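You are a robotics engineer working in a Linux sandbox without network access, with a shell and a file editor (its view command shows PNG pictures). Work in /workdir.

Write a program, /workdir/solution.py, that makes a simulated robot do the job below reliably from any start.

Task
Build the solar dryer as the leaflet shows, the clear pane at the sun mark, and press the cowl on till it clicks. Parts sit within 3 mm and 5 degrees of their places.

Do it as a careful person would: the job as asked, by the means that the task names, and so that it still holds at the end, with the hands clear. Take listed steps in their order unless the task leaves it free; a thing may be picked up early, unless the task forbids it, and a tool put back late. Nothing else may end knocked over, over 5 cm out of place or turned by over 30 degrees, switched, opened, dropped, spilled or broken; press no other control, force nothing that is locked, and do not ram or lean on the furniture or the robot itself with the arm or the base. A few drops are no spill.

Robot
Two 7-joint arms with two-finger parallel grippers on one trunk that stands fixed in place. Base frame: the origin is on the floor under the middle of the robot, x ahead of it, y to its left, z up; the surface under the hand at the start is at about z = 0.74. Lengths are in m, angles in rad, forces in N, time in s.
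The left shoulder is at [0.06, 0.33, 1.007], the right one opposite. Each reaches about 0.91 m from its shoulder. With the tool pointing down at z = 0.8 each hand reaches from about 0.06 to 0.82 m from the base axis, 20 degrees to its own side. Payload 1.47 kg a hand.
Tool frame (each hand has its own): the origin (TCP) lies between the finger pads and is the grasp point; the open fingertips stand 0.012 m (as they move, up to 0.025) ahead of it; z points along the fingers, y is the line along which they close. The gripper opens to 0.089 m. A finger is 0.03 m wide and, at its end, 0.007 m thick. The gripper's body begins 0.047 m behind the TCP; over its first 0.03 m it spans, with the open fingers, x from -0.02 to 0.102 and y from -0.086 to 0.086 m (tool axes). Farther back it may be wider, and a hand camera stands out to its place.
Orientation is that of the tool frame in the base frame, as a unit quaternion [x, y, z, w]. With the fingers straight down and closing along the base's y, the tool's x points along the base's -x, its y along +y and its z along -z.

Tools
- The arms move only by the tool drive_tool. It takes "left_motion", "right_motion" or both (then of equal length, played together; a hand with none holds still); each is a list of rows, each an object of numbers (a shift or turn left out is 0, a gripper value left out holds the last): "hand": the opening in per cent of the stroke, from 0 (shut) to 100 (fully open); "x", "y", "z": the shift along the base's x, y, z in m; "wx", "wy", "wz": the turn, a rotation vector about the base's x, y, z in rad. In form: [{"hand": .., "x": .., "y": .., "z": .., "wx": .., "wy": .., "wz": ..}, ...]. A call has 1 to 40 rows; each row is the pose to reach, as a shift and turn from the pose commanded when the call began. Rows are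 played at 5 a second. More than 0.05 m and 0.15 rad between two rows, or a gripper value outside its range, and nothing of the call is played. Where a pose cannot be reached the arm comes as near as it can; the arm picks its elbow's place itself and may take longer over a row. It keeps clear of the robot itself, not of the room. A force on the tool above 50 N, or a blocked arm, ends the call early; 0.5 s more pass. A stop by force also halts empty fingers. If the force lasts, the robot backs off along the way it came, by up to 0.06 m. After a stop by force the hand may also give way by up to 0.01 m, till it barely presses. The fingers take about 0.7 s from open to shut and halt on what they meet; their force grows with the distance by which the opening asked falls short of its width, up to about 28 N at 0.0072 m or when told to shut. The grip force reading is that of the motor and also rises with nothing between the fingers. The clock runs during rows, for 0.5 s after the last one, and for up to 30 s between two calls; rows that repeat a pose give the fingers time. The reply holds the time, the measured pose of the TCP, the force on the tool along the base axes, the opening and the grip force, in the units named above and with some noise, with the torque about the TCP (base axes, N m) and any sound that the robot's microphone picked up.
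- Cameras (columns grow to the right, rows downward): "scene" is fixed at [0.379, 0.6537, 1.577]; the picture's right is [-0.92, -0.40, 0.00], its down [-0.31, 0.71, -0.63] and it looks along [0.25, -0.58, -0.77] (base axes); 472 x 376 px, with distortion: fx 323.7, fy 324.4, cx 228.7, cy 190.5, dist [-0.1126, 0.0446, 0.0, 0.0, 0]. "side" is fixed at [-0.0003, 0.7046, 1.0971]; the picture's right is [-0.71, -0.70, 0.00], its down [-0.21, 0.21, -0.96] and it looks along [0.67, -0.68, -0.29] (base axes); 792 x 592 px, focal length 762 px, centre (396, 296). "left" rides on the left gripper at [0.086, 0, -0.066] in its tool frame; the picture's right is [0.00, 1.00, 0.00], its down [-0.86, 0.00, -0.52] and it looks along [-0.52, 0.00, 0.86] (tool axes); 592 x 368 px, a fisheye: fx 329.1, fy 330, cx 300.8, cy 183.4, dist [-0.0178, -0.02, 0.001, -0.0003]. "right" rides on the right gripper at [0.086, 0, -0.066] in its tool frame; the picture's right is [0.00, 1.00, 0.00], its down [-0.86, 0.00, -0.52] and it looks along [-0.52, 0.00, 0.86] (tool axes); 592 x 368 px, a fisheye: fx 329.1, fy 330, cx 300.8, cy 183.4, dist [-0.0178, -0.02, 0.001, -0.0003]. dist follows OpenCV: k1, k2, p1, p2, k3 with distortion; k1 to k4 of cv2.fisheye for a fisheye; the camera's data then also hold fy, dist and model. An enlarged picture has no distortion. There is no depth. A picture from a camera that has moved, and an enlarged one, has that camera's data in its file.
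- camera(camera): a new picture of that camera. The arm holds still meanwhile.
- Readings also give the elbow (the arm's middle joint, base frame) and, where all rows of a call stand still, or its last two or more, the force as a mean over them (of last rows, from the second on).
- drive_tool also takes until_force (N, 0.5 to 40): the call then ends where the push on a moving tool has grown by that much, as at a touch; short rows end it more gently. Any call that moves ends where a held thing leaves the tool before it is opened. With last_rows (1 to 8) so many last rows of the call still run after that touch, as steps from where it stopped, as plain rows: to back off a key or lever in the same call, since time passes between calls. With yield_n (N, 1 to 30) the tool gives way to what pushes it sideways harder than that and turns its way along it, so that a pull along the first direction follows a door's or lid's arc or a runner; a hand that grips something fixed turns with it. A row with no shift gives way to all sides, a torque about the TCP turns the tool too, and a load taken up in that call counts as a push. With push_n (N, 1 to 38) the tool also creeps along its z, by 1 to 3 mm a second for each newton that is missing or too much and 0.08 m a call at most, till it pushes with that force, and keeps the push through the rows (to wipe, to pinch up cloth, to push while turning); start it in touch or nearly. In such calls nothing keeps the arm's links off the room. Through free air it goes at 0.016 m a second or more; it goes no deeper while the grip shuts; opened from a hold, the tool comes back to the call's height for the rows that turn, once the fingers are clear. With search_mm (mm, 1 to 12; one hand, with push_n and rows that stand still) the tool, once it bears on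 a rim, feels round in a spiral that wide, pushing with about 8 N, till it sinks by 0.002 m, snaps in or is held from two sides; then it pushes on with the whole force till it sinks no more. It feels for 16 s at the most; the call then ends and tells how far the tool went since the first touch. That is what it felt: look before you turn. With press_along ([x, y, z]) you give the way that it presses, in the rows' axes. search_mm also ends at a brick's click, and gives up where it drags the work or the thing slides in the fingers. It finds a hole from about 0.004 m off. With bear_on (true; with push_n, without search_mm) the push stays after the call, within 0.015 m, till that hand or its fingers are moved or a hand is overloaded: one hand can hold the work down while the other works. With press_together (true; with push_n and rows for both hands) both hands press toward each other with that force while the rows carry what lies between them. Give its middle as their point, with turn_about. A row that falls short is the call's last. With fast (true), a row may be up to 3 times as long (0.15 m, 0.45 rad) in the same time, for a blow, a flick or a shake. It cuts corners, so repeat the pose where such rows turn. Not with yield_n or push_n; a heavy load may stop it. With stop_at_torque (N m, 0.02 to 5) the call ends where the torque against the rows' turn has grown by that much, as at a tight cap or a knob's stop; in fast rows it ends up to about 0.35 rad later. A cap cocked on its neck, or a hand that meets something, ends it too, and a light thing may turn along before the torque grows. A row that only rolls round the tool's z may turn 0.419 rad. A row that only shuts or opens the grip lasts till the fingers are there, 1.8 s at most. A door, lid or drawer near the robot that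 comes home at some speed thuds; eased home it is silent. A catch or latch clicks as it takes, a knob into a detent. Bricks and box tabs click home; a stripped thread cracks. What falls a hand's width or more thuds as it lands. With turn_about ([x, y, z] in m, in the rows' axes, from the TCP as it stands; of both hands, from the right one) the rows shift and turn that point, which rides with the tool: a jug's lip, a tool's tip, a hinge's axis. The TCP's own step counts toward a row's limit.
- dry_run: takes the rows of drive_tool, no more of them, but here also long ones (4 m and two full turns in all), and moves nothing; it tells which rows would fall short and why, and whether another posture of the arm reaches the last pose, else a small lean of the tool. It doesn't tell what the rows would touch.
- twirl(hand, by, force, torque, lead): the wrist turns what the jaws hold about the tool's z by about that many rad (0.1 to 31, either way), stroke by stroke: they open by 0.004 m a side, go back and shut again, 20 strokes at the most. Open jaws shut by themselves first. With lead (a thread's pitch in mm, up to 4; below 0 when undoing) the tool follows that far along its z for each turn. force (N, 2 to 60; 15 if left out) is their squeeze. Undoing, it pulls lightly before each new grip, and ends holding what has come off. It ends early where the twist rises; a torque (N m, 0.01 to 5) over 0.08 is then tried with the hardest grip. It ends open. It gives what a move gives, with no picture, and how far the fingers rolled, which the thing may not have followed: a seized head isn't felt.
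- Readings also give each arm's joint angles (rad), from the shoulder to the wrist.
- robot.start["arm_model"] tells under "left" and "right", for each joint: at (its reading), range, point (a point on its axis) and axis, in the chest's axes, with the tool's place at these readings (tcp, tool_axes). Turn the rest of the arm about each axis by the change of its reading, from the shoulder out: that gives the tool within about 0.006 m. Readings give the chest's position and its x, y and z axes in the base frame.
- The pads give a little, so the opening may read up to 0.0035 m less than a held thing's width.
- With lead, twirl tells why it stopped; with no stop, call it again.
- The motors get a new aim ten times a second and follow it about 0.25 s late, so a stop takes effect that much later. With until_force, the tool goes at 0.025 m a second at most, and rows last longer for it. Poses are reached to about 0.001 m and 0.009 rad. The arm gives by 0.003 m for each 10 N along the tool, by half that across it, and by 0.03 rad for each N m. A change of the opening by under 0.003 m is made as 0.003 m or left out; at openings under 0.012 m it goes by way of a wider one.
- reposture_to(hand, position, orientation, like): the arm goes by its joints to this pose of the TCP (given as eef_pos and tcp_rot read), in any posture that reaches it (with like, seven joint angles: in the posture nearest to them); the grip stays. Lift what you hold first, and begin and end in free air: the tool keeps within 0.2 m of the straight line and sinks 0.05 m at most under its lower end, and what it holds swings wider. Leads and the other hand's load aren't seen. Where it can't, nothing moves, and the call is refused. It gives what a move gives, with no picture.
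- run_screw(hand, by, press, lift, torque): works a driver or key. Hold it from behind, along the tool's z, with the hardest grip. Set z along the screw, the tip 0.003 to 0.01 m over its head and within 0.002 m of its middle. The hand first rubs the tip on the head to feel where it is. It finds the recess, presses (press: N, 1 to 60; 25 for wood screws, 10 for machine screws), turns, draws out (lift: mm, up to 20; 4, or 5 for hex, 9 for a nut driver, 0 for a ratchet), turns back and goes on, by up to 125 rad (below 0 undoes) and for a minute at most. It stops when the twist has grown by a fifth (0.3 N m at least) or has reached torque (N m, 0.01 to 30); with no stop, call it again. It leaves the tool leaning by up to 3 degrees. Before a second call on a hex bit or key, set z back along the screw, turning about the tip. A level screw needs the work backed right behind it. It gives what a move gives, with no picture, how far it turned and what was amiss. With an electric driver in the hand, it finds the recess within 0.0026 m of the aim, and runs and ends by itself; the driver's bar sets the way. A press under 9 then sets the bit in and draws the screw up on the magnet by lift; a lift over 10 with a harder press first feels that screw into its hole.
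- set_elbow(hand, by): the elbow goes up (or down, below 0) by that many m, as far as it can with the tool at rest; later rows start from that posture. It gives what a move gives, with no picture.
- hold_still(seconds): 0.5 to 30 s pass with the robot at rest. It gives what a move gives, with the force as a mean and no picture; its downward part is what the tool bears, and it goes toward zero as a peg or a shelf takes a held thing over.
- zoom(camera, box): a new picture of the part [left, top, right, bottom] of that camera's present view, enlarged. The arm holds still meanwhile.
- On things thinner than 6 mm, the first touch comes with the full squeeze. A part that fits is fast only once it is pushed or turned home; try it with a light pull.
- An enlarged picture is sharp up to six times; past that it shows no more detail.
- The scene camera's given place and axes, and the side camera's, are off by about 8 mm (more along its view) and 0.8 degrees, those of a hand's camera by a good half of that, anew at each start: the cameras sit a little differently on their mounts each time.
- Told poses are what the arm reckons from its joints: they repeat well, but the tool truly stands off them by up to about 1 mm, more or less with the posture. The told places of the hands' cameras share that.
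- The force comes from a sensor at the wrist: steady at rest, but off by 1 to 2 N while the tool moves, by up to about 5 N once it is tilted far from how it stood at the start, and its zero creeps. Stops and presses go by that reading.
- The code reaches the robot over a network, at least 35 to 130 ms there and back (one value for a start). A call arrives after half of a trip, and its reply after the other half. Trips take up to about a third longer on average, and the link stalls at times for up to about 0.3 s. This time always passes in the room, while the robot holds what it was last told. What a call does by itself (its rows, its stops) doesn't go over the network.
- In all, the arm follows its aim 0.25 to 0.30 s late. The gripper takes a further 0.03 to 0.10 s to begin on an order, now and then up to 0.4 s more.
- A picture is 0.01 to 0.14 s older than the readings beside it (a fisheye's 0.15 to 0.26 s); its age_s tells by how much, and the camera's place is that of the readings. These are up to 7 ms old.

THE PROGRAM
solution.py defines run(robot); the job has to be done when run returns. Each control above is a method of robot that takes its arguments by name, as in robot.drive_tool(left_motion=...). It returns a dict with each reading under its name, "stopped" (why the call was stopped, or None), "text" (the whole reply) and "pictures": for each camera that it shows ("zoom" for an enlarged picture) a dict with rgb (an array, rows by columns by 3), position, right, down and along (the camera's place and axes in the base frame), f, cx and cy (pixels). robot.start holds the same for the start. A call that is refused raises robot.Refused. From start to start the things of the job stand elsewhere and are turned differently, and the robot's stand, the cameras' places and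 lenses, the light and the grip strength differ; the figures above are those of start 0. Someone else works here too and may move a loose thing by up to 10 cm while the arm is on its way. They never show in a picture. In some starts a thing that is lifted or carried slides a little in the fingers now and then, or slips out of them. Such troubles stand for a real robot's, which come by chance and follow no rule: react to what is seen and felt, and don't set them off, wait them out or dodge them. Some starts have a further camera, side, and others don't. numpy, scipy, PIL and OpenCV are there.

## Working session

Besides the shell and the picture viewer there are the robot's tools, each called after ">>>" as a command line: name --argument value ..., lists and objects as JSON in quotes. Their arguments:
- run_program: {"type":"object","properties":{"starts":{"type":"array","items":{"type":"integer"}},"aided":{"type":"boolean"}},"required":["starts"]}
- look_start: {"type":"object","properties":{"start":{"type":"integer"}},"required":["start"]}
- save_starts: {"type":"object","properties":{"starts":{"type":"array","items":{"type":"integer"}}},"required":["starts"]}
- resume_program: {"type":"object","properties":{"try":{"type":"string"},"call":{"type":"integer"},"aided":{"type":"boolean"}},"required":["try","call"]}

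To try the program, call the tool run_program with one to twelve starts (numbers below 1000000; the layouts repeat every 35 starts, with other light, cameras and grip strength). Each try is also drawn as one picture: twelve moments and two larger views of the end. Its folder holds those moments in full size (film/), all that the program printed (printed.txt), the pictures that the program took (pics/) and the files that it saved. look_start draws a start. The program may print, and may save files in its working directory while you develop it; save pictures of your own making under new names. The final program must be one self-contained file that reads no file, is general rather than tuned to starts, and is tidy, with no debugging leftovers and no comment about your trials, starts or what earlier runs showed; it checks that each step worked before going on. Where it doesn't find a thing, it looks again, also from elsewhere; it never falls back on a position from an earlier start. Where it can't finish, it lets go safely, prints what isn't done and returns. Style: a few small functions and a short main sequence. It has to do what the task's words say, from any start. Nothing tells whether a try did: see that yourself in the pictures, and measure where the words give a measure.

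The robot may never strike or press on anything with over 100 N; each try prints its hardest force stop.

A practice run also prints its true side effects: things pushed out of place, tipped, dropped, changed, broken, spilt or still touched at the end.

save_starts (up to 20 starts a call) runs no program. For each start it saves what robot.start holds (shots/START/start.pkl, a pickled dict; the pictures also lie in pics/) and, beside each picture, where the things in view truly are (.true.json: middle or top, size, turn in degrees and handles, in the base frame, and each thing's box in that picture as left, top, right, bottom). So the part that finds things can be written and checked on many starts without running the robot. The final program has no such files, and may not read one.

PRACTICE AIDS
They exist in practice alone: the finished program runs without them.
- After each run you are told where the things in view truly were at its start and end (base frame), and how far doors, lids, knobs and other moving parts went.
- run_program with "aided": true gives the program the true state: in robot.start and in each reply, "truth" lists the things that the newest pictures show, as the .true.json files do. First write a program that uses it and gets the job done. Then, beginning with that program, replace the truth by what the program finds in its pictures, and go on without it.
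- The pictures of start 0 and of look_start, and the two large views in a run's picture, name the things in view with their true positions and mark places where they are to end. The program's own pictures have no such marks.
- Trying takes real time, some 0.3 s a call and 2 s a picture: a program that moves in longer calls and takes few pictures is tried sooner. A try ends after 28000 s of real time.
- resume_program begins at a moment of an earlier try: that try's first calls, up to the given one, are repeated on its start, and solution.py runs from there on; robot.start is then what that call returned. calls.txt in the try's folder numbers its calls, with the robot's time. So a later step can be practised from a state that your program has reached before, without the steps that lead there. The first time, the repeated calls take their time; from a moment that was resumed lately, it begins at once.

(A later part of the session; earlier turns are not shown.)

```bash
cd /workdir; sed -n 1,330p src/8_steps.py
```

```text
# ---------------------------------------------------------------- taking and carrying

def find_again(bench, thing):
    """Searches the whole table for a thing that is not where it was."""
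    views, root, last = survey(bench), thing.root, thing.root.pose
    if root.shape in (BASE, RACK, STAND):
        if spot_nearby(bench, views, root) < 0.15:
            root.pose = last
            raise Trouble(f"the {root.shape.name} was not found")
        if thing is root or distance(last, root.pose) > 0.005 or angle(last, root.pose) > 3:
            return
    thing.forget()
    if not find_loose(bench, views, thing):
        raise Trouble(f"the {thing.shape.name} was not found")


def doubt(thing, what):
    """The trouble to raise when a part may not lie as was thought. A loose one is then searched for anew."""
    if not thing.carrier and thing.shape is not BASE:
        thing.forget()
    return Trouble(f"the {thing.shape.name} {what}")


def approach(bench, things, seat):
    """Brings a hand over one of the things and looks at it. Returns the plan, with no seat if that is too far."""
    plan = choose(bench, things, seat) or choose(bench, things, None)
    for _ in range(6):
        if plan is None:
            raise doubt(things[0], "is out of reach")
        arm, thing, pick = plan.arm, plan.thing, plan.thing.pose @ plan.grip.pose
        park(bench, bench.other(arm))
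        fly(bench, arm, lifted(arm, backed(pick, 0.06), max(0.98, pick[2, 3] + 0.13)))
        there = sight(bench, arm, thing)
        if not there:
            find_again(bench, thing)
        plan = choose(bench, [thing], seat) or choose(bench, things, seat) or choose(bench, [thing], None)
        if there and plan and plan.arm is arm and plan.thing is thing:
            if distance(pick, thing.pose @ plan.grip.pose) < 0.03 and angle(pick, thing.pose @ plan.grip.pose) < 20:
                return plan
    raise doubt(things[0], "could not be made out")


def holds(arm, grip):
    return abs(arm.width - grip.width + 0.0007) < min(0.003, grip.width / 2)


def check_held(thing):
    """The opening tells whether the thing is still there, and whether it has tipped between the pads."""
    before, thing.width = thing.width, thing.carrier.width
    if not holds(thing.carrier, thing.grip):
        raise Trouble(f"the {thing.shape.name} slipped out")
    if thing.width > before + 0.0003:
        raise Trouble(f"the {thing.shape.name} hangs askew")


def note_held(plan):
    thing = plan.thing
    thing.carrier, thing.local, thing.grip, thing.width = plan.arm, inv(plan.grip.held), plan.grip, plan.arm.width


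def open_and_rise(arm, width):
    arm.move(width=width, rest=2)
    arm.move(backed(arm.aim, 0.04), step=0.01)
    arm.move(lifted(arm, arm.aim, arm.aim[2, 3] + 0.07))


def let_go(thing, carrier=None):
    arm = thing.carrier
    thing.attach(carrier)
    open_and_rise(arm, thing.grip.width + 0.012)


def close_on(bench, plan):
    """Comes down on the thing, with a last look from close by, and grips it. Returns the load on the empty hand."""
    arm, thing, grip = plan.arm, plan.thing, plan.grip
    seen = thing.pose @ grip.pose
    arm.move(lifted(arm, backed(seen, 0.06), arm.aim[2, 3]), width=grip.opening)
    arm.move(backed(seen, 0.06), step=0.03, rest=2)
    unloaded, there = arm.load, inspect(bench, arm, thing, 0.2)
    pick = thing.pose @ grip.pose
    if not there or angle(seen, pick) > 15:
        thing.pose = seen @ inv(grip.pose) if not there else thing.pose
        raise Trouble(f"the {thing.shape.name} has moved")
    if arm.move(pick, step=0.005, force=7) or distance(arm.pose, pick) < 0.002:
        if thing.shape is BASE:
            arm.move(raised(arm.aim, -0.007), step=0.001, force=4)
            arm.move(raised(arm.aim, fingertip(grip.width) - fingertip(grip.opening) + 0.0005))
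        arm.move(width=0, rest=4)
        if grip.held is not grip.pose:
            arm.move(lifted(arm, arm.aim, arm.aim[2, 3] + 0.11), step=0.005, force=20)
    if not holds(arm, grip):
        open_and_rise(arm, grip.opening)
        raise doubt(thing, "was not gripped")
    if thing.stands or thing.carrier and not thing.origin:
        thing.origin = Seat("place", thing.shape, thing.carrier, thing.local, 16 if thing.carrier else 0)
    note_held(plan)
    return unloaded


def draw_out(arm, thing, unloaded):
    """Lifts the held part out of its slot. It is set upright first, or the holder would jam on it and come along."""
    waist = thing.pose @ flat(z=0.008)
    for lean in (0, 2, -2, 0):
        upright = flat(*waist[:3, 3], yaw_of(waist)) @ pose(w=(np.radians(lean), 0, 0)) @ flat(z=-0.008)
        arm.move(upright @ inv(thing.local), step=0.003)
        arm.move(raised(arm.aim, 0.021), step=0.003, rest=3)
        if arm.load - unloaded < 2.4:
            return
        arm.move(raised(arm.aim, -0.021), step=0.003)
    let_go(thing, thing.origin.carrier)
    raise Trouble(f"the {thing.shape.name} is stuck")


def take(bench, plan):
    """Grips the thing and lifts it clear of the table, of its slot, or of a seat that it did not sit right in."""
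    arm, thing, seat, holder = plan.arm, plan.thing, plan.seat, plan.thing.carrier
    unloaded, pick = close_on(bench, plan), arm.aim
    if holder and holder.shape in (RACK, STAND):
        draw_out(arm, thing, unloaded)
    elif seat and seat.carrier and distance(thing.pose, seat.pose) < (0.09 if thing.shape is SIEVE else 0.01):
        for offset in seat.way[::-1]:
            arm.move(shifted(pick, seat.pose[:3, :3] @ offset), step=0.005)
    else:
        arm.move(backed(pick, 0.02), step=0.005)
    check_held(thing)


def hand_over(bench, thing, seat):
    """Passes the held thing to the other hand, unless a look at it shows that it lies otherwise than was thought."""
    plan = choose_meeting(bench, thing, seat)
    giver, taker, grip = thing.carrier, plan.arm, plan.grip
    park(bench, taker)
    giver.move(lifted(giver, giver.aim, apply(plan.place, thing.shape.middle)[2]), step=0.03)
    check_held(thing)
    facing = plan.place @ grip.pose @ flat(z=-0.11)
    if not (giver.swing(plan.place @ inv(thing.local)) and taker.swing(facing)):
        raise Trouble("the hands did not meet")
    views = [bench.look(giver, thing.corners)]
    for roll in (55, -55, 0):
        taker.move(facing @ flat(yaw=roll))
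        views.append(bench.look(taker, thing.corners))
    check_held(thing)
    if fit_any_way(views, thing, bench.things, [thing.pose]) < 0.25:
        raise Trouble(f"the {thing.shape.name} was not seen in the hand")
    if angle(plan.place, thing.pose) > 15:
        return
    pick = thing.pose @ grip.pose
    taker.move(pick @ flat(z=-0.05), width=grip.opening, rest=2)
    if taker.move(pick, step=0.005, force=7):
        taker.move(width=0, rest=4)
    taken, leaving = holds(taker, grip), (taker, grip.opening)
    if taken:
        leaving = giver, thing.grip.opening
        note_held(plan)
    leaving[0].move(width=leaving[1], rest=3)
    leaving[0].move(leaving[0].aim @ flat(z=-0.09), step=0.015)
    park(bench, leaving[0])
    check_held(thing)
    thing.carrier.swing(tool(thing.carrier.pose[:3, 3] + [-0.08, 0.1 * thing.carrier.sign, 0.04], 0, 25))


def carry(bench, thing, goal):
    """Takes the held thing to the pose `goal`, and comes down on it by feel."""
    arm, goal = thing.carrier, goal @ inv(thing.local)
    for T in carrying_way(bench, arm, thing, goal):
        there = distance(T, arm.aim) < 0.001 and angle(T, arm.aim) < 1 or arm.move(T, step=0.03)
        check_held(thing)
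        if not there:
            arm.move(lifted(arm, arm.aim, 1.12), step=0.03)
            if not arm.swing(lifted(arm, goal, 1.12)):
                raise Trouble(f"the {thing.shape.name} was not carried through")
            break
    arm.lag = np.zeros(3)
    if arm.aim[2, 3] > goal[2, 3] + 0.06:
        arm.move(raised(goal, 0.05), step=0.025)
        check_held(thing)
    if not arm.move(goal, step=0.005, force=6):
        check_held(thing)
        arm.move(raised(arm.aim, 0.015))


def set_down(bench, plan):
    """Puts the held thing on the table, or back into the slot that it came from."""
    arm, thing, seat = plan.arm, plan.thing, plan.seat
    carry(bench, thing, seat.stations(plan.turn)[0])
    if not seat.depth:
        arm.move(raised(arm.aim, -0.04), step=0.002, force=4)
    elif not lower_in(plan, seat.pose @ plan.turn, probes(12, 0.001)):
        raise Trouble(f"the {thing.shape.name} did not go into its slot")
    check_held(thing)
    let_go(thing, seat.carrier)
    thing.pose = seat.pose @ plan.turn


def move_to(bench, thing, seat):
    """Moves a thing to another place. Returns whether a hand could do that."""
    plan = choose(bench, [thing], seat) and approach(bench, [thing], seat)
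    if not (plan and plan.seat):
        return False
    take(bench, plan)
    set_down(bench, plan)
    return True


def on_table(shape, T):
    return Seat("table", shape, None, T)


def free_places(bench, thing, near, turns=(0,), keep_off=()):
    """Places on the table with room for the thing and for a hand, the nearest first."""
    grid = np.array(list(itertools.product(np.arange(0.3, 0.72, 0.025), np.arange(-0.66, 0.62, 0.025))))
    for xy in grid[np.argsort(np.linalg.norm(grid - near, axis=1))]:
        probes = [Thing(thing.shape, flat(*xy, TABLE, yaw_of(thing.pose) + turn)) for turn in turns]
        poses = [probe.pose for probe in probes if bench.table[bench.atlas.cells(probe.corners)].all()
                 and min([bench.gap(probe, [thing]), *[probe.gap(other) for other in keep_off]]) > 0.03]
        if poses:
            yield poses


def shift_aside(bench, thing, keep_off):
    places = itertools.islice(free_places(bench, thing, thing.pose[:2, 3], (0, 45, -45, 90), keep_off), 12)
    if not any(move_to(bench, thing, on_table(thing.shape, T)) for poses in places for T in poses):
        raise Trouble(f"there is no room for the {thing.shape.name}")


def bring_nearer(bench, thing, seat):
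    """Sets a thing down where, and turned as, it can be taken to its seat in one go. Returns whether it did."""
    places = free_places(bench, thing, (0.55, 0.33 * np.sign(thing.pose[1, 3])), range(0, 360, 45))
    for poses in itertools.islice(places, 0, 60 if thing.stands and thing.shape is not THERMOMETER else 0, 3):
        for T in sorted(poses, key=lambda T: angle(T, seat.pose)):
            if choose(bench, [Thing(thing.shape, T)], seat, [thing]) and move_to(bench, thing, on_table(thing.shape, T)):
                return True
    return False


def pick_up(bench, things, seat):
    """Takes one of the things, if it can with a grip that serves the seat. Returns the plan."""
    plan = approach(bench, things, seat)
    if not plan.seat and bring_nearer(bench, plan.thing, seat):
        plan = approach(bench, [plan.thing], seat)
    seat.part, plan.thing.seat = plan.thing, seat
    take(bench, plan)
    return plan


def fetch(bench, things, seat):
    """Gets one of the things into a hand, gripped so that it can go to the seat. Returns the plan for that."""
    plan = choose(bench, things, seat) if bench.held() else pick_up(bench, things, seat)
    for _ in range(6):
        if plan and plan.seat:
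            return plan
        hand_over(bench, seat.part, seat)
        plan = choose(bench, [seat.part], seat)
    raise Trouble(f"the {seat.name} could not be gripped the right way")


# ---------------------------------------------------------------- the base

SITE = Shape("site", [box(110, 90, (0, 190)), box(70, (-195, -90), (45, 190))])
ROOM = {SIEVE: (0.015, 0.7), STONE: (0.02, 0.6), ROOF: (0.015, 2), PIPE: (0.045, 1), COWL: (0.04, 1),
        THERMOMETER: (0.04, 6)}


def track(start, end):
    """The room that the base needs to be slid from start to end and turned there."""
    there = shifted(start, end[:3, 3] - start[:3, 3])
    legs = [(start, there), [between(there, end, part) for part in np.linspace(0, 1, 9)]]
    return Thing(Shape("track", [np.vstack([apply(inv(end) @ T, BASE.corners) for T in leg]) / MM for leg in legs]), end)


def clearing_cost(things):
    return sum(ROOM.get(thing.shape, (0, np.inf))[1] for thing in things)


def choose_site(bench):
    """Where the base can stand with its sun mark to the robot and within both arms' reach.

    Returns that place, the track to it, and the things that are in the way."""
    base, options = bench.base, []
    play = {thing: min(0.01, base.gap(thing) - 0.002) for thing in bench.things if thing is not base}
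    best_x = np.clip(bench.near_edge(0) + 0.18, 0.5, 0.57)
    poses = [flat(x, y, TABLE, yaw) for x in np.arange(0.4, 0.63, 0.015) for y in np.arange(-0.18, 0.121, 0.015)
             for yaw in (-90, -100, -80)]
    for T in [base.pose, *poses]:
        cost = ((T[0, 3] - best_x) / 0.09) ** 2 + ((T[1, 3] + 0.01) / 0.12) ** 2 + (wrapped(yaw_of(T) + 90) / 22) ** 2
        options.append((cost - 0.7 * (T is base.pose), Thing(SITE, T)))
    best, least = None, np.inf
    for cost, site in sorted(options, key=lambda each: each[0]):
        if cost >= least:
            break
        near = [thing for thing in play if site.gap(thing) < ROOM.get(thing.shape, [0.025])[0]]
        if cost + clearing_cost(near) < least and bench.gap(site, bench.things) > 0.01:
            way = track(base.pose, site.pose)
            near += [thing for thing in play if thing not in near and way.gap(thing) < play[thing]]
            on_top = bench.table[bench.atlas.cells(apply(site.pose, BASE.corners))].all()
            if cost + clearing_cost(near) < least and on_top and bench.gap(way, bench.things) > 0:
                best, least = (site, way, near), cost + clearing_cost(near)
    if best is None:
        raise Trouble("there is no room for the base")
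    return best


def slide_base(bench, site):
    """Slides the base over the table to the site and turns it there, holding it by the stone's frame."""
    base, plan = bench.base, approach(bench, [bench.base], on_table(BASE, site))
    if not plan.seat:
        raise Trouble("the base is out of reach")
    close_on(bench, plan)
    arm, start = plan.arm, base.pose
    for T in (start, shifted(start, site[:3, 3] - start[:3, 3]), site):
        if not (arm.move(raised(T @ inv(base.local), 0.002), step=0.01, force=15) and holds(arm, plan.grip)):
            break
    arm.move(raised(arm.aim, -0.006), step=0.001, force=4)
    let_go(base)
    base.pose = level(base.pose)
    if not sight(bench, arm, base):
        find_again(bench, base)


def set_up_base(bench):
    """Turns the base's sun mark to the robot, so that the sieves can be slid in."""
    for _ in range(8):
        site, way, in_the_way = choose_site(bench)
        if in_the_way:
            shift_aside(bench, in_the_way[0], [site, way])
        elif distance(site.pose, bench.base.pose) > 0.008 or angle(site.pose, bench.base.pose) > 4:
            slide_base(bench, site.pose)
        else:
```

```bash
cd /workdir; sed -n 331,620p src/8_steps.py; cat dev/debug.py
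```

```text
            return
    raise Trouble("the base could not be set up")


# ---------------------------------------------------------------- fitting parts

def leaflet(bench):
    """The seats of all parts, in the leaflet's order."""
    base, roof = bench.base, bench.all(ROOF)[0]

    def at(x, y, z, yaw=0):
        return flat(x * MM, y * MM, z * MM, yaw)

    posts = [Seat("post", POST, base, at(x, y, 8, 90 * k), 14) for k, (x, y) in enumerate(CORNERS)]
    front_left, front_right, back_right, back_left = posts
    slide = [np.array([0, -0.154, 0.005]), UP * 0.005]
    pipe = Seat("pipe", PIPE, roof, at(0, 0, 6), 20)
    return [Seat("stone", STONE, base, at(0, 0, 22.3), 4), back_right, back_left, front_right, front_left,
            Seat("right runner wall", WALL, base, at(85, 0, 22, 90), 140, [front_right, back_right]),
            Seat("left runner wall", WALL, base, at(-85, 0, 22, -90), 140, [front_left, back_left]),
            Seat("black panel", PANEL, base, at(0, 65, 22), 140, [back_left, back_right]),
            Seat("lower sieve", SIEVE, base, at(0, 0, 22 + RUNNERS[0]), 0, posts, slide),
            Seat("upper sieve", SIEVE, base, at(0, 0, 22 + RUNNERS[1]), 0, posts, slide),
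            Seat("clear pane", PANE, base, at(0, -65, 22), 140, [front_left, front_right]),
            Seat("roof", ROOF, base, at(0, 0, 162), 12, posts), pipe,
            Seat("cowl", COWL, roof, at(0, 0, 66.5), 9.5, [pipe]),
            Seat("thermometer", THERMOMETER, roof, at(*DIAL_HOLE, -21.5), 27.5)]


def guided(seat):
    """The seat's pose, moved and turned as the tops of its guides stand."""
    if not seat.guides:
        return seat.pose
    top = UP * (0.154 if seat.guides[0].shape is POST else PIPE.height)
    due, real = (np.array([apply(each.pose, top)[:2] @ [1, 1j] for each in things])
                 for things in (seat.guides, [guide.part for guide in seat.guides]))
    shift = real.mean() - due.mean()
    turn = np.angle(np.vdot(due - due.mean(), real - real.mean()) + 1e-12, deg=True)
    return shifted(seat.pose @ flat(yaw=turn), (shift.real, shift.imag, 0))


def look_at_dryer(bench, arm, thing):
    """Pictures from both hands, brought into line on the dryer, which is placed as this arm sees it."""
    base, points = bench.base, np.vstack([bench.base.corners, thing.corners])
    views = [bench.look(each, points) for each in (arm, bench.other(arm))]
    base.pose = level(base.pose)
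    there = fit(views, base, bench.things, (4, 4, 0, 0, 0, 2), riders=True) > 0.3
    for view in views:
        before = base.pose
        score = fit([view], base, bench.things, (3, 3, 3, 0.4, 0.4, 0.4), riders=True)
        there = there or score > 0.36
        if score < 0.36:
            base.pose = before
        elif view.arm is not arm:
            view.told, base.pose = before @ inv(base.pose) @ view.told, before
    return views if there else None


def measure(bench, plan):
    """Measures the seat, and how the part lies in the hand."""
    arm, thing, seat = plan.arm, plan.thing, plan.seat
    arm.settle()
    check_held(thing)
    views = look_at_dryer(bench, arm, thing)
    if views is None:
        raise Trouble("the dryer is not where it was")
    for part in [guide.part for guide in seat.guides] + [seat.carrier] * (seat.carrier is not bench.base):
        fit(views, part, bench.things, (1, 1, 0.3, 0.4, 0.4, 0.6))
    before = thing.pose

    def score():
        fitted = fit(views, thing, bench.things, (6, 1, 6, 1, 5, 1), about=arm.pose)
        return fitted * (1 - 0.15 * ramp(distance(before, thing.pose), 0.003, 0.006))

    if likeliest(thing, [raised(before, -by) for by in (0, 0.008, 0.016, 0.024)], score) < 0.28:
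        raise Trouble(f"the {thing.shape.name} was not seen in the hand")
    if distance(before, thing.pose) > 0.004 or angle(before, thing.pose) > 3:
        likeliest(thing, [arm.pose @ pose((x, 0, 0), (0, turn, 0)) @ thing.local
                          for x in (0, 0.009, -0.009) for turn in (0, 0.1, -0.1)], score)
        if angle(before, thing.pose) > 3 and not choose(bench, [thing], seat):
            raise Trouble(f"the {thing.shape.name} has turned in the hand")


def probes(count, pitch):
    """Small sideways shifts, winding outward."""
    return np.array([pitch * np.sqrt(k) * np.array([np.cos(2.4 * k), np.sin(2.4 * k), 0]) for k in range(count)])


def lower_in(plan, goal, shifts):
    """Feels the held part into the mouth of its seat and down to the bottom. Returns whether it got there."""
    arm, thing, depth = plan.arm, plan.thing, plan.seat.depth
    foot = thing.local[:3, 3]

    def at(height, shift):
        return shifted(goal, shift + UP * height) @ inv(thing.local)

    def height():
        return thing.pose[2, 3] - goal[2, 3]

    for shift in shifts:
        arm.steer(at(depth + 0.003, shift), foot, step=0.004, force=6)
        arm.follow(at(depth - 0.005, shift), step=0.001, force=4)
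        if height() < depth - 0.003:
            break
        arm.move(raised(arm.aim, 0.004))
    else:
        return False
    if height() > 0.006:
        arm.follow(at(0.004, shift), step=0.005, force=9)
    touched = not arm.follow(at(-0.02, shift), step=0.001, force=6)
    return touched and height() < (0.004 if thing.shape is COWL else 0.002)


def slide_in(plan, goal, shifts):
    """Slides the held sieve in over its runners and sets it down. Returns whether it got there."""
    arm, thing = plan.arm, plan.thing
    outside, inside = plan.seat.way

    def at(offset):
        return goal @ inv(plan.turn) @ flat(*offset) @ plan.turn @ inv(thing.local)

    for shift in shifts * [1, 0, 0]:
        arm.steer(at(outside + shift), thing.local[:3, 3], step=0.004, force=6)
        if (arm.follow(at(outside + shift + [0, 0.036, 0]), step=0.002, force=4)
                and arm.follow(at(inside + shift), step=0.005, force=5)):
            arm.follow(at(shift - UP * 0.004), step=0.001, force=3)
            return abs(thing.pose[2, 3] - goal[2, 3]) < 0.004
        arm.follow(at(outside + shift), step=0.015)
    return False


def press_cowl(arm, cowl):
    """Presses on both flanks of the cowl's tip with the fingertips, ever harder, till it clicks."""
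    top, opening = apply(cowl.pose, UP * COWL.height), 0.014
    T = min((tool(top + UP * fingertip(opening), heading, 0) for heading in range(0, 360, 15)),
            key=lambda T: arm.strain(T) + angle(T, arm.pose) / 300)
    arm.move(raised(T, max(0.03, arm.aim[2, 3] - T[2, 3])), width=opening, rest=3)
    arm.steer(raised(T, 0.008), np.zeros(3), step=0.015)
    touched = not arm.follow(raised(T, -0.008), step=0.001, force=3)
    clicked = touched and any(arm.push(force) for force in (12, 20, 28, 38))
    arm.move(raised(arm.aim, 0.012), width=2 * opening, rest=2)
    arm.move(lifted(arm, arm.aim, arm.aim[2, 3] + 0.07), step=0.015)
    return clicked


def is_seated(bench, plan):
    """Whether both cameras show the part in its place, and not clearly better beside it."""
    thing, seat = plan.thing, plan.seat
    views = look_at_dryer(bench, plan.arm, thing)
    if views is None:
        return False
    score, found = fit(views, thing, bench.things, (8, 8, 4, 1.5, 1.5, 2)), thing.pose
    thing.pose = guided(seat) @ plan.turn
    if fit(views, thing, bench.things, (1.5, 1.5, 1, 0.6, 0.6, 1)) < max(0.87 * score, 0.3):
        thing.pose = found
        if score < 0.3:
            return False
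    crooked = lean_of(thing.pose)
    if thing.shape not in ROUND:
        turn_right_way(views, thing, bench.things)
        crooked = min(angle(seat.pose @ turn, thing.pose) for turn, _ in seat.turns())
    off = (inv(seat.pose) @ thing.pose)[:3, 3] * ([0.6, 0.6, 1] if seat.depth else [0.4, 0.9, 1])
    return np.linalg.norm(off) < 0.0025 and crooked < 4


def put_in(bench, plan):
    arm, thing, seat = plan.arm, plan.thing, plan.seat
    carry(bench, thing, seat.stations(plan.turn)[0])
    for T in lookouts(bench, plan)[:3]:
        with contextlib.suppress(Trouble):
            fly(bench, bench.other(arm), T)
            break
    for count in (1, 3, 7, 7):
        measure(bench, plan)
        if (slide_in if thing.shape is SIEVE else lower_in)(plan, guided(seat) @ plan.turn, probes(count, 0.0007)):
            return let_go(thing, seat.carrier)
        arm.move(seat.stations(plan.turn)[0] @ inv(thing.local), step=0.01)
    raise Trouble(f"the {seat.name} did not go in")


def candidates(bench, seat, seats):
    """The parts that may go to this seat. Of the last two of a kind, the other one has to reach the other seat."""
    free = [thing for thing in bench.all(seat.shape) if thing not in [each.part for each in seats]]
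    later = [each for each in seats if each.shape is seat.shape and each is not seat and not each.part]
    if len(later) == 1:
        return [thing for thing, other in (free, free[::-1]) if choose(bench, [other], later[0])] or free
    return free


def mount(bench, seat, seats):
    """Fetches the part for a seat, puts it in and checks it."""
    plan = fetch(bench, [seat.part] if seat.part else candidates(bench, seat, seats), seat)
    put_in(bench, plan)
    if seat.shape is COWL:
        seat.done = any(press_cowl(plan.arm, plan.thing) for _ in range(2))
    else:
        seat.done = is_seated(bench, plan)
    park(bench, bench.other(plan.arm))
    if not seat.done:
        raise Trouble(f"the {seat.name} does not sit right")


# ---------------------------------------------------------------- the job

def put_away(bench, thing):
    """Sets a held thing down where it came from or on a free place. Returns whether it did."""
    places = itertools.islice(free_places(bench, thing, thing.middle[:2]), 8)
    for seat in [thing.origin] * bool(thing.origin) + [on_table(thing.shape, T) for T, in places]:
        with contextlib.suppress(Trouble):
            plan = holds(thing.carrier, thing.grip) and choose(bench, [thing], seat)
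            if plan:
                set_down(bench, plan)
                return True
    return False


def lay_down(bench, thing):
    """Lowers a thing that cannot be stood up onto a free place, till it touches."""
    arm = thing.carrier
    for T, in free_places(bench, thing, (0.55, 0.3 * arm.sign)):
        over = tool(T[:3, 3] + UP * 0.35, 0, 15)
        if arm.strain(over, raised(over, -0.3)) < 1:
            with contextlib.suppress(Trouble):
                fly(bench, arm, over)
            break
    arm.move(raised(arm.aim, -0.5), step=0.005, force=5)


def free_hands(bench, keep=False):
    """Puts away what a hand holds and takes both hands out of the way. It may keep what cannot be stood up."""
    for thing in bench.held():
        arm = thing.carrier
        with contextlib.suppress(Trouble):
            park(bench, bench.other(arm))
        arm.settle()
        if not (keep and thing.shape is THERMOMETER) and put_away(bench, thing) or keep and holds(arm, thing.grip):
            continue
        if holds(arm, thing.grip):
            lay_down(bench, thing)
        let_go(thing)
        thing.forget()
    for arm in bench.arms:
        with contextlib.suppress(Trouble):
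            park(bench, arm)


def look_for_base(bench):
    base = bench.base
    arm = bench.nearest_arm(base)
    arm = bench.other(arm) if bench.held(arm) else arm
    over = flat(*base.pose[:3, 3], arm.heading_to(base.pose[:3, 3])) @ tool((-0.16, 0, 0.36), 0, 38)
    fly(bench, arm, over)
    if not sight(bench, arm, base):
        find_again(bench, base)


def insist(bench, step, *arguments):
    """Does a step; if that goes wrong, frees the hands, looks again and starts the step anew."""
    for tries_left in range(5, -1, -1):
        try:
            for thing in bench.things:
                if thing.lost:
                    find_again(bench, thing)
            return step(bench, *arguments)
        except Trouble as trouble:
            if not tries_left:
                raise
            print(f"Trying again: {trouble}.")
            free_hands(bench, keep=step is mount and tries_left > 2)
            with contextlib.suppress(Trouble):
                look_for_base(bench)


def run(robot):
    bench, seats = Bench(robot), []
    try:
        get_bearings(bench)
        seats = leaflet(bench)
        insist(bench, set_up_base)
        for seat in seats:
            insist(bench, mount, seat, seats)
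        print("The solar dryer is built.")
    except Trouble as trouble:
        print(f"Stopped: {trouble}. Not done: {', '.join(seat.name for seat in seats if not seat.done) or 'all'}.")
    free_hands(bench)


# ================================================================ development only
import pickle as _pk, re as _re, traceback as _tb
np.set_printoptions(precision=2, suppress=True, linewidth=200)
_S = SimpleNamespace(n=0, t=0.0, truth=None, bench=None, hook=None, rec=None)
def show(T): return ' '.join(f'{v:.1f}' for v in np.r_[T[:3, 3] * 1000, np.degrees(Rotation.from_matrix(T[:3, :3]).as_euler('xyz'))])
_LOG = []
import builtins as _bi
def log(*a): _LOG.append(' '.join(str(x) for x in (f'[{_S.n} {_S.t:.0f}s]', *a)))
def print(*a): log('!!', *a); _bi.print(f'[{_S.n}]', *a, flush=True)
class Recorder:
    def __init__(s, robot):
        s.robot, s.start, s.Refused = robot, robot.start, robot.Refused
        s.items = []; s.dump(('start', {}, robot.start))
    def dump(s, item):
        name, kw, r = item
        if isinstance(r, dict) and name != 'start' and r.get('pictures'):
            r = dict(r, pictures={k: {a: b for a, b in p.items() if a != 'rgb'} for k, p in r['pictures'].items()})
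        s.items.append((name, kw, r))
    def __getattr__(s, name):
        def call(**kw):
            _S.n += 1
            try: r = getattr(s.robot, name)(**kw)
            except s.Refused as e:
                s.dump((name, kw, str(e))); log('REFUSED', name, str(e)[:150]); raise
            s.dump((name, kw, r)); _S.t = r.get('t', _S.t); _S.truth = r.get('truth')
            if r.get('stopped'): 'changed by as much' in r['stopped'] or log('  stopped:', str(r['stopped'])[:150])
            for l in r['text'].split('\n'):
                if not _re.match(r'(t|left_|right_|chest|left joints|right joints|stopped in row)', l) and name not in ('camera', 'zoom'): log('  TEXT', l[:170])
            for k in r:
                if 'sound' in k and r[k]: log('  SOUND', r[k])
            return r
        return call
def _wrap(name, before=None, after=None):
    f = globals()[name]
    def g(*a, **k):
        c = before(*a, **k) if before else None
        r = f(*a, **k)
        if after: after(r, c, *a, **k)
        return r
    globals()[name] = g
def _fit_after(r, c, views, thing, scene, spread, about=None, riders=False):
    A = c if about is None else about
    _S.fits[-1].update(score=r, result=thing.pose)
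    if spread != ROUGHLY and len(views) < 6 and _S.n > 42 and not _S.quiet: log(f'    fit#{len(_S.fits) - 1}', thing.shape.name, '+' * riders, ''.join(v.arm.side[0] for v in views), f'{r:.2f} d=', show(inv(A) @ thing.pose @ inv(c) @ A))
_S.fits = []; _S.quiet = False; _S.pics = 0
_pic = Arm.picture
def _picture(self, *a, **k):
    v = _pic(self, *a, **k); _S.pics += 1; v.n = _S.pics; return v
Arm.picture = _picture
def _fit_before(views, thing, scene, spread, about=None, riders=False):
    ts = list(scene) + [thing] * (thing not in scene)
    _S.fits.append(dict(n=_S.n, views=[dict(n=v.n, side=v.arm.side, eye=v.eye, lens={k: x for k, x in v.lens.items() if k != 'rgb'}, hands=[(h.pose, h.shape.points[:, 1].max(), getattr(h, 'w', 0.089)) for h in v.hands]) for v in views],
        scene=[(t.shape.name, t.pose, ts.index(t.carrier) if t.carrier in ts else None) for t in ts], thing=ts.index(thing), spread=spread, about=about, riders=riders))
    return thing.pose.copy()
_hand = Arm.hand
def _hand2(self, T=None, width=None):
    h = _hand(self, T, width); h.w = round(float(np.clip(self.width if width is None else width, 0, STROKE)), 3); return h
Arm.hand = _hand2
_wrap('fit', _fit_before, _fit_after)
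_wrap('spot', lambda b, at, t, *a, **k: t.pose.copy(), lambda r, c, b, at, t, *a, **k: log('  spot', t.shape.name, f'{r:.2f}', show(t.pose), f'moved {distance(c, t.pose) * 1000:.0f}'))
def _lk(r, c, thing, poses, score):
    _S.quiet = False
    if len(_S.fits) > c[0]: log(f'    fit#{c[0]}.. best', thing.shape.name, f'{r:.2f} d=', show(inv(c[1]) @ thing.pose))
def _lk0(thing, poses, score): _S.quiet = True; return len(_S.fits), thing.pose.copy()
_wrap('likeliest', _lk0, _lk)
_wrap('calibrate', None, lambda r, c, b, arm: log('calibrate', arm.side, r, show(arm.eye_error), '| base', show(b.base.pose)))
def _plan(r, c, b, things, seat, *a):
    if not r: return log('  plan', seat and seat.name, None)
    p = r.thing.pose @ r.grip.pose; q = seat.stations(r.turn)[-1] @ r.grip.pose if seat else p
    log('  plan', seat and seat.name, r.arm.side, f'cost {r.cost:.2f} pick', (p[:3, 3] * 1000).round(), f'hd {yaw_of(p):.0f} tilt {180 - lean_of(p):.0f} put', (q[:3, 3] * 1000).round(), f'hd {yaw_of(q):.0f}')
_wrap('choose', None, _plan)
_wrap('choose_site', None, lambda r, c, b: log('site', show(r[0].pose), [t.shape.name for t in r[2]]))
_wrap('mount', lambda b, seat, *a: log('MOUNT', seat.name))
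_wrap('close_on', None, lambda r, c, b, p: log('  took, width', p.arm.width))
_wrap('draw_out', None, lambda r, c, arm, t, u: log(f'  drawn load {arm.load - u:.2f}'))
_wrap('lookouts', None, lambda r, c, *a: log('  lookout', len(r), r and show(r[0])))
def _in(r, c, p, goal, *a): log('  IN', p.seat.name, r, 'rel goal', show(inv(goal) @ p.thing.pose), 'F', p.arm.reading('contact_force'), 'calls', _S.n - c)
_wrap('lower_in', lambda *a: _S.n, _in); _wrap('slide_in', lambda *a: _S.n, _in)
_wrap('is_seated', None, lambda r, c, b, p: log('  SEATED', p.seat.name, r, show(inv(p.seat.pose @ p.turn) @ p.thing.pose)))
_wrap('press_cowl', None, lambda r, c, b, p: log('  PRESS', r))
_wrap('carrying_way', None, lambda r, c, b, arm, t, goal: log('  way', *[(T[:3, 3] * 1000).round().astype(int) for T in r]))
def _truth(t):
    c = [x for x in _S.truth or [] if t.shape.name.split()[-1] in x['name']]
    m = t.corners.mean(0)
    return min(([(np.array(x['centre']) * 1000).round(), 'tilt', x['tilt'], 'yaw', x['yaw']] for x in c), key=lambda x: np.linalg.norm(x[0] - m * 1000), default='?')
_wrap('examine', lambda b, v, t: (len(_S.fits), t.middle), lambda r, c, b, v, t: log(f'  examine#{c[0]}', t.shape.name, f'{r:.2f} from', (c[1] * 1000).round(), 'to', (t.middle * 1000).round(), f'lean {lean_of(t.pose):.0f}'))
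_wrap('find_loose', None, lambda r, c, b, v, t: log('  FOUND', t.shape.name, r, (t.corners.mean(0) * 1000).round(), f'lean {lean_of(t.pose):.0f} yaw {yaw_of(t.pose):.0f} truth', *_truth(t)))
_wrap('choose_meeting', None, lambda r, c, b, t, s: log('  meet', r.arm.side, 'seat', bool(r.seat), f'cost {r.cost:.2f}', show(r.place), 'grip', show(r.grip.pose)))
_wrap('hand_over', None, lambda r, c, b, t, s: log('  HANDED to', t.carrier.side, t.carrier.width))
_S.ground = None
def _stock(r, c, b, v): _S.ground = (b.table, b.heights)
_wrap('take_stock', None, _stock)
_run = run
def run(robot):
    rec = Recorder(robot)
    try: _run(rec)
    except Exception: print('EXC', _tb.format_exc()[-400:])
    with open('rec.pkl', 'wb') as f: _pk.dump(dict(calls=rec.items, fits=_S.fits, ground=_S.ground), f)
    log('END')
    with open('log.txt', 'w') as f: f.write('\n'.join(_LOG) + '\n')
```

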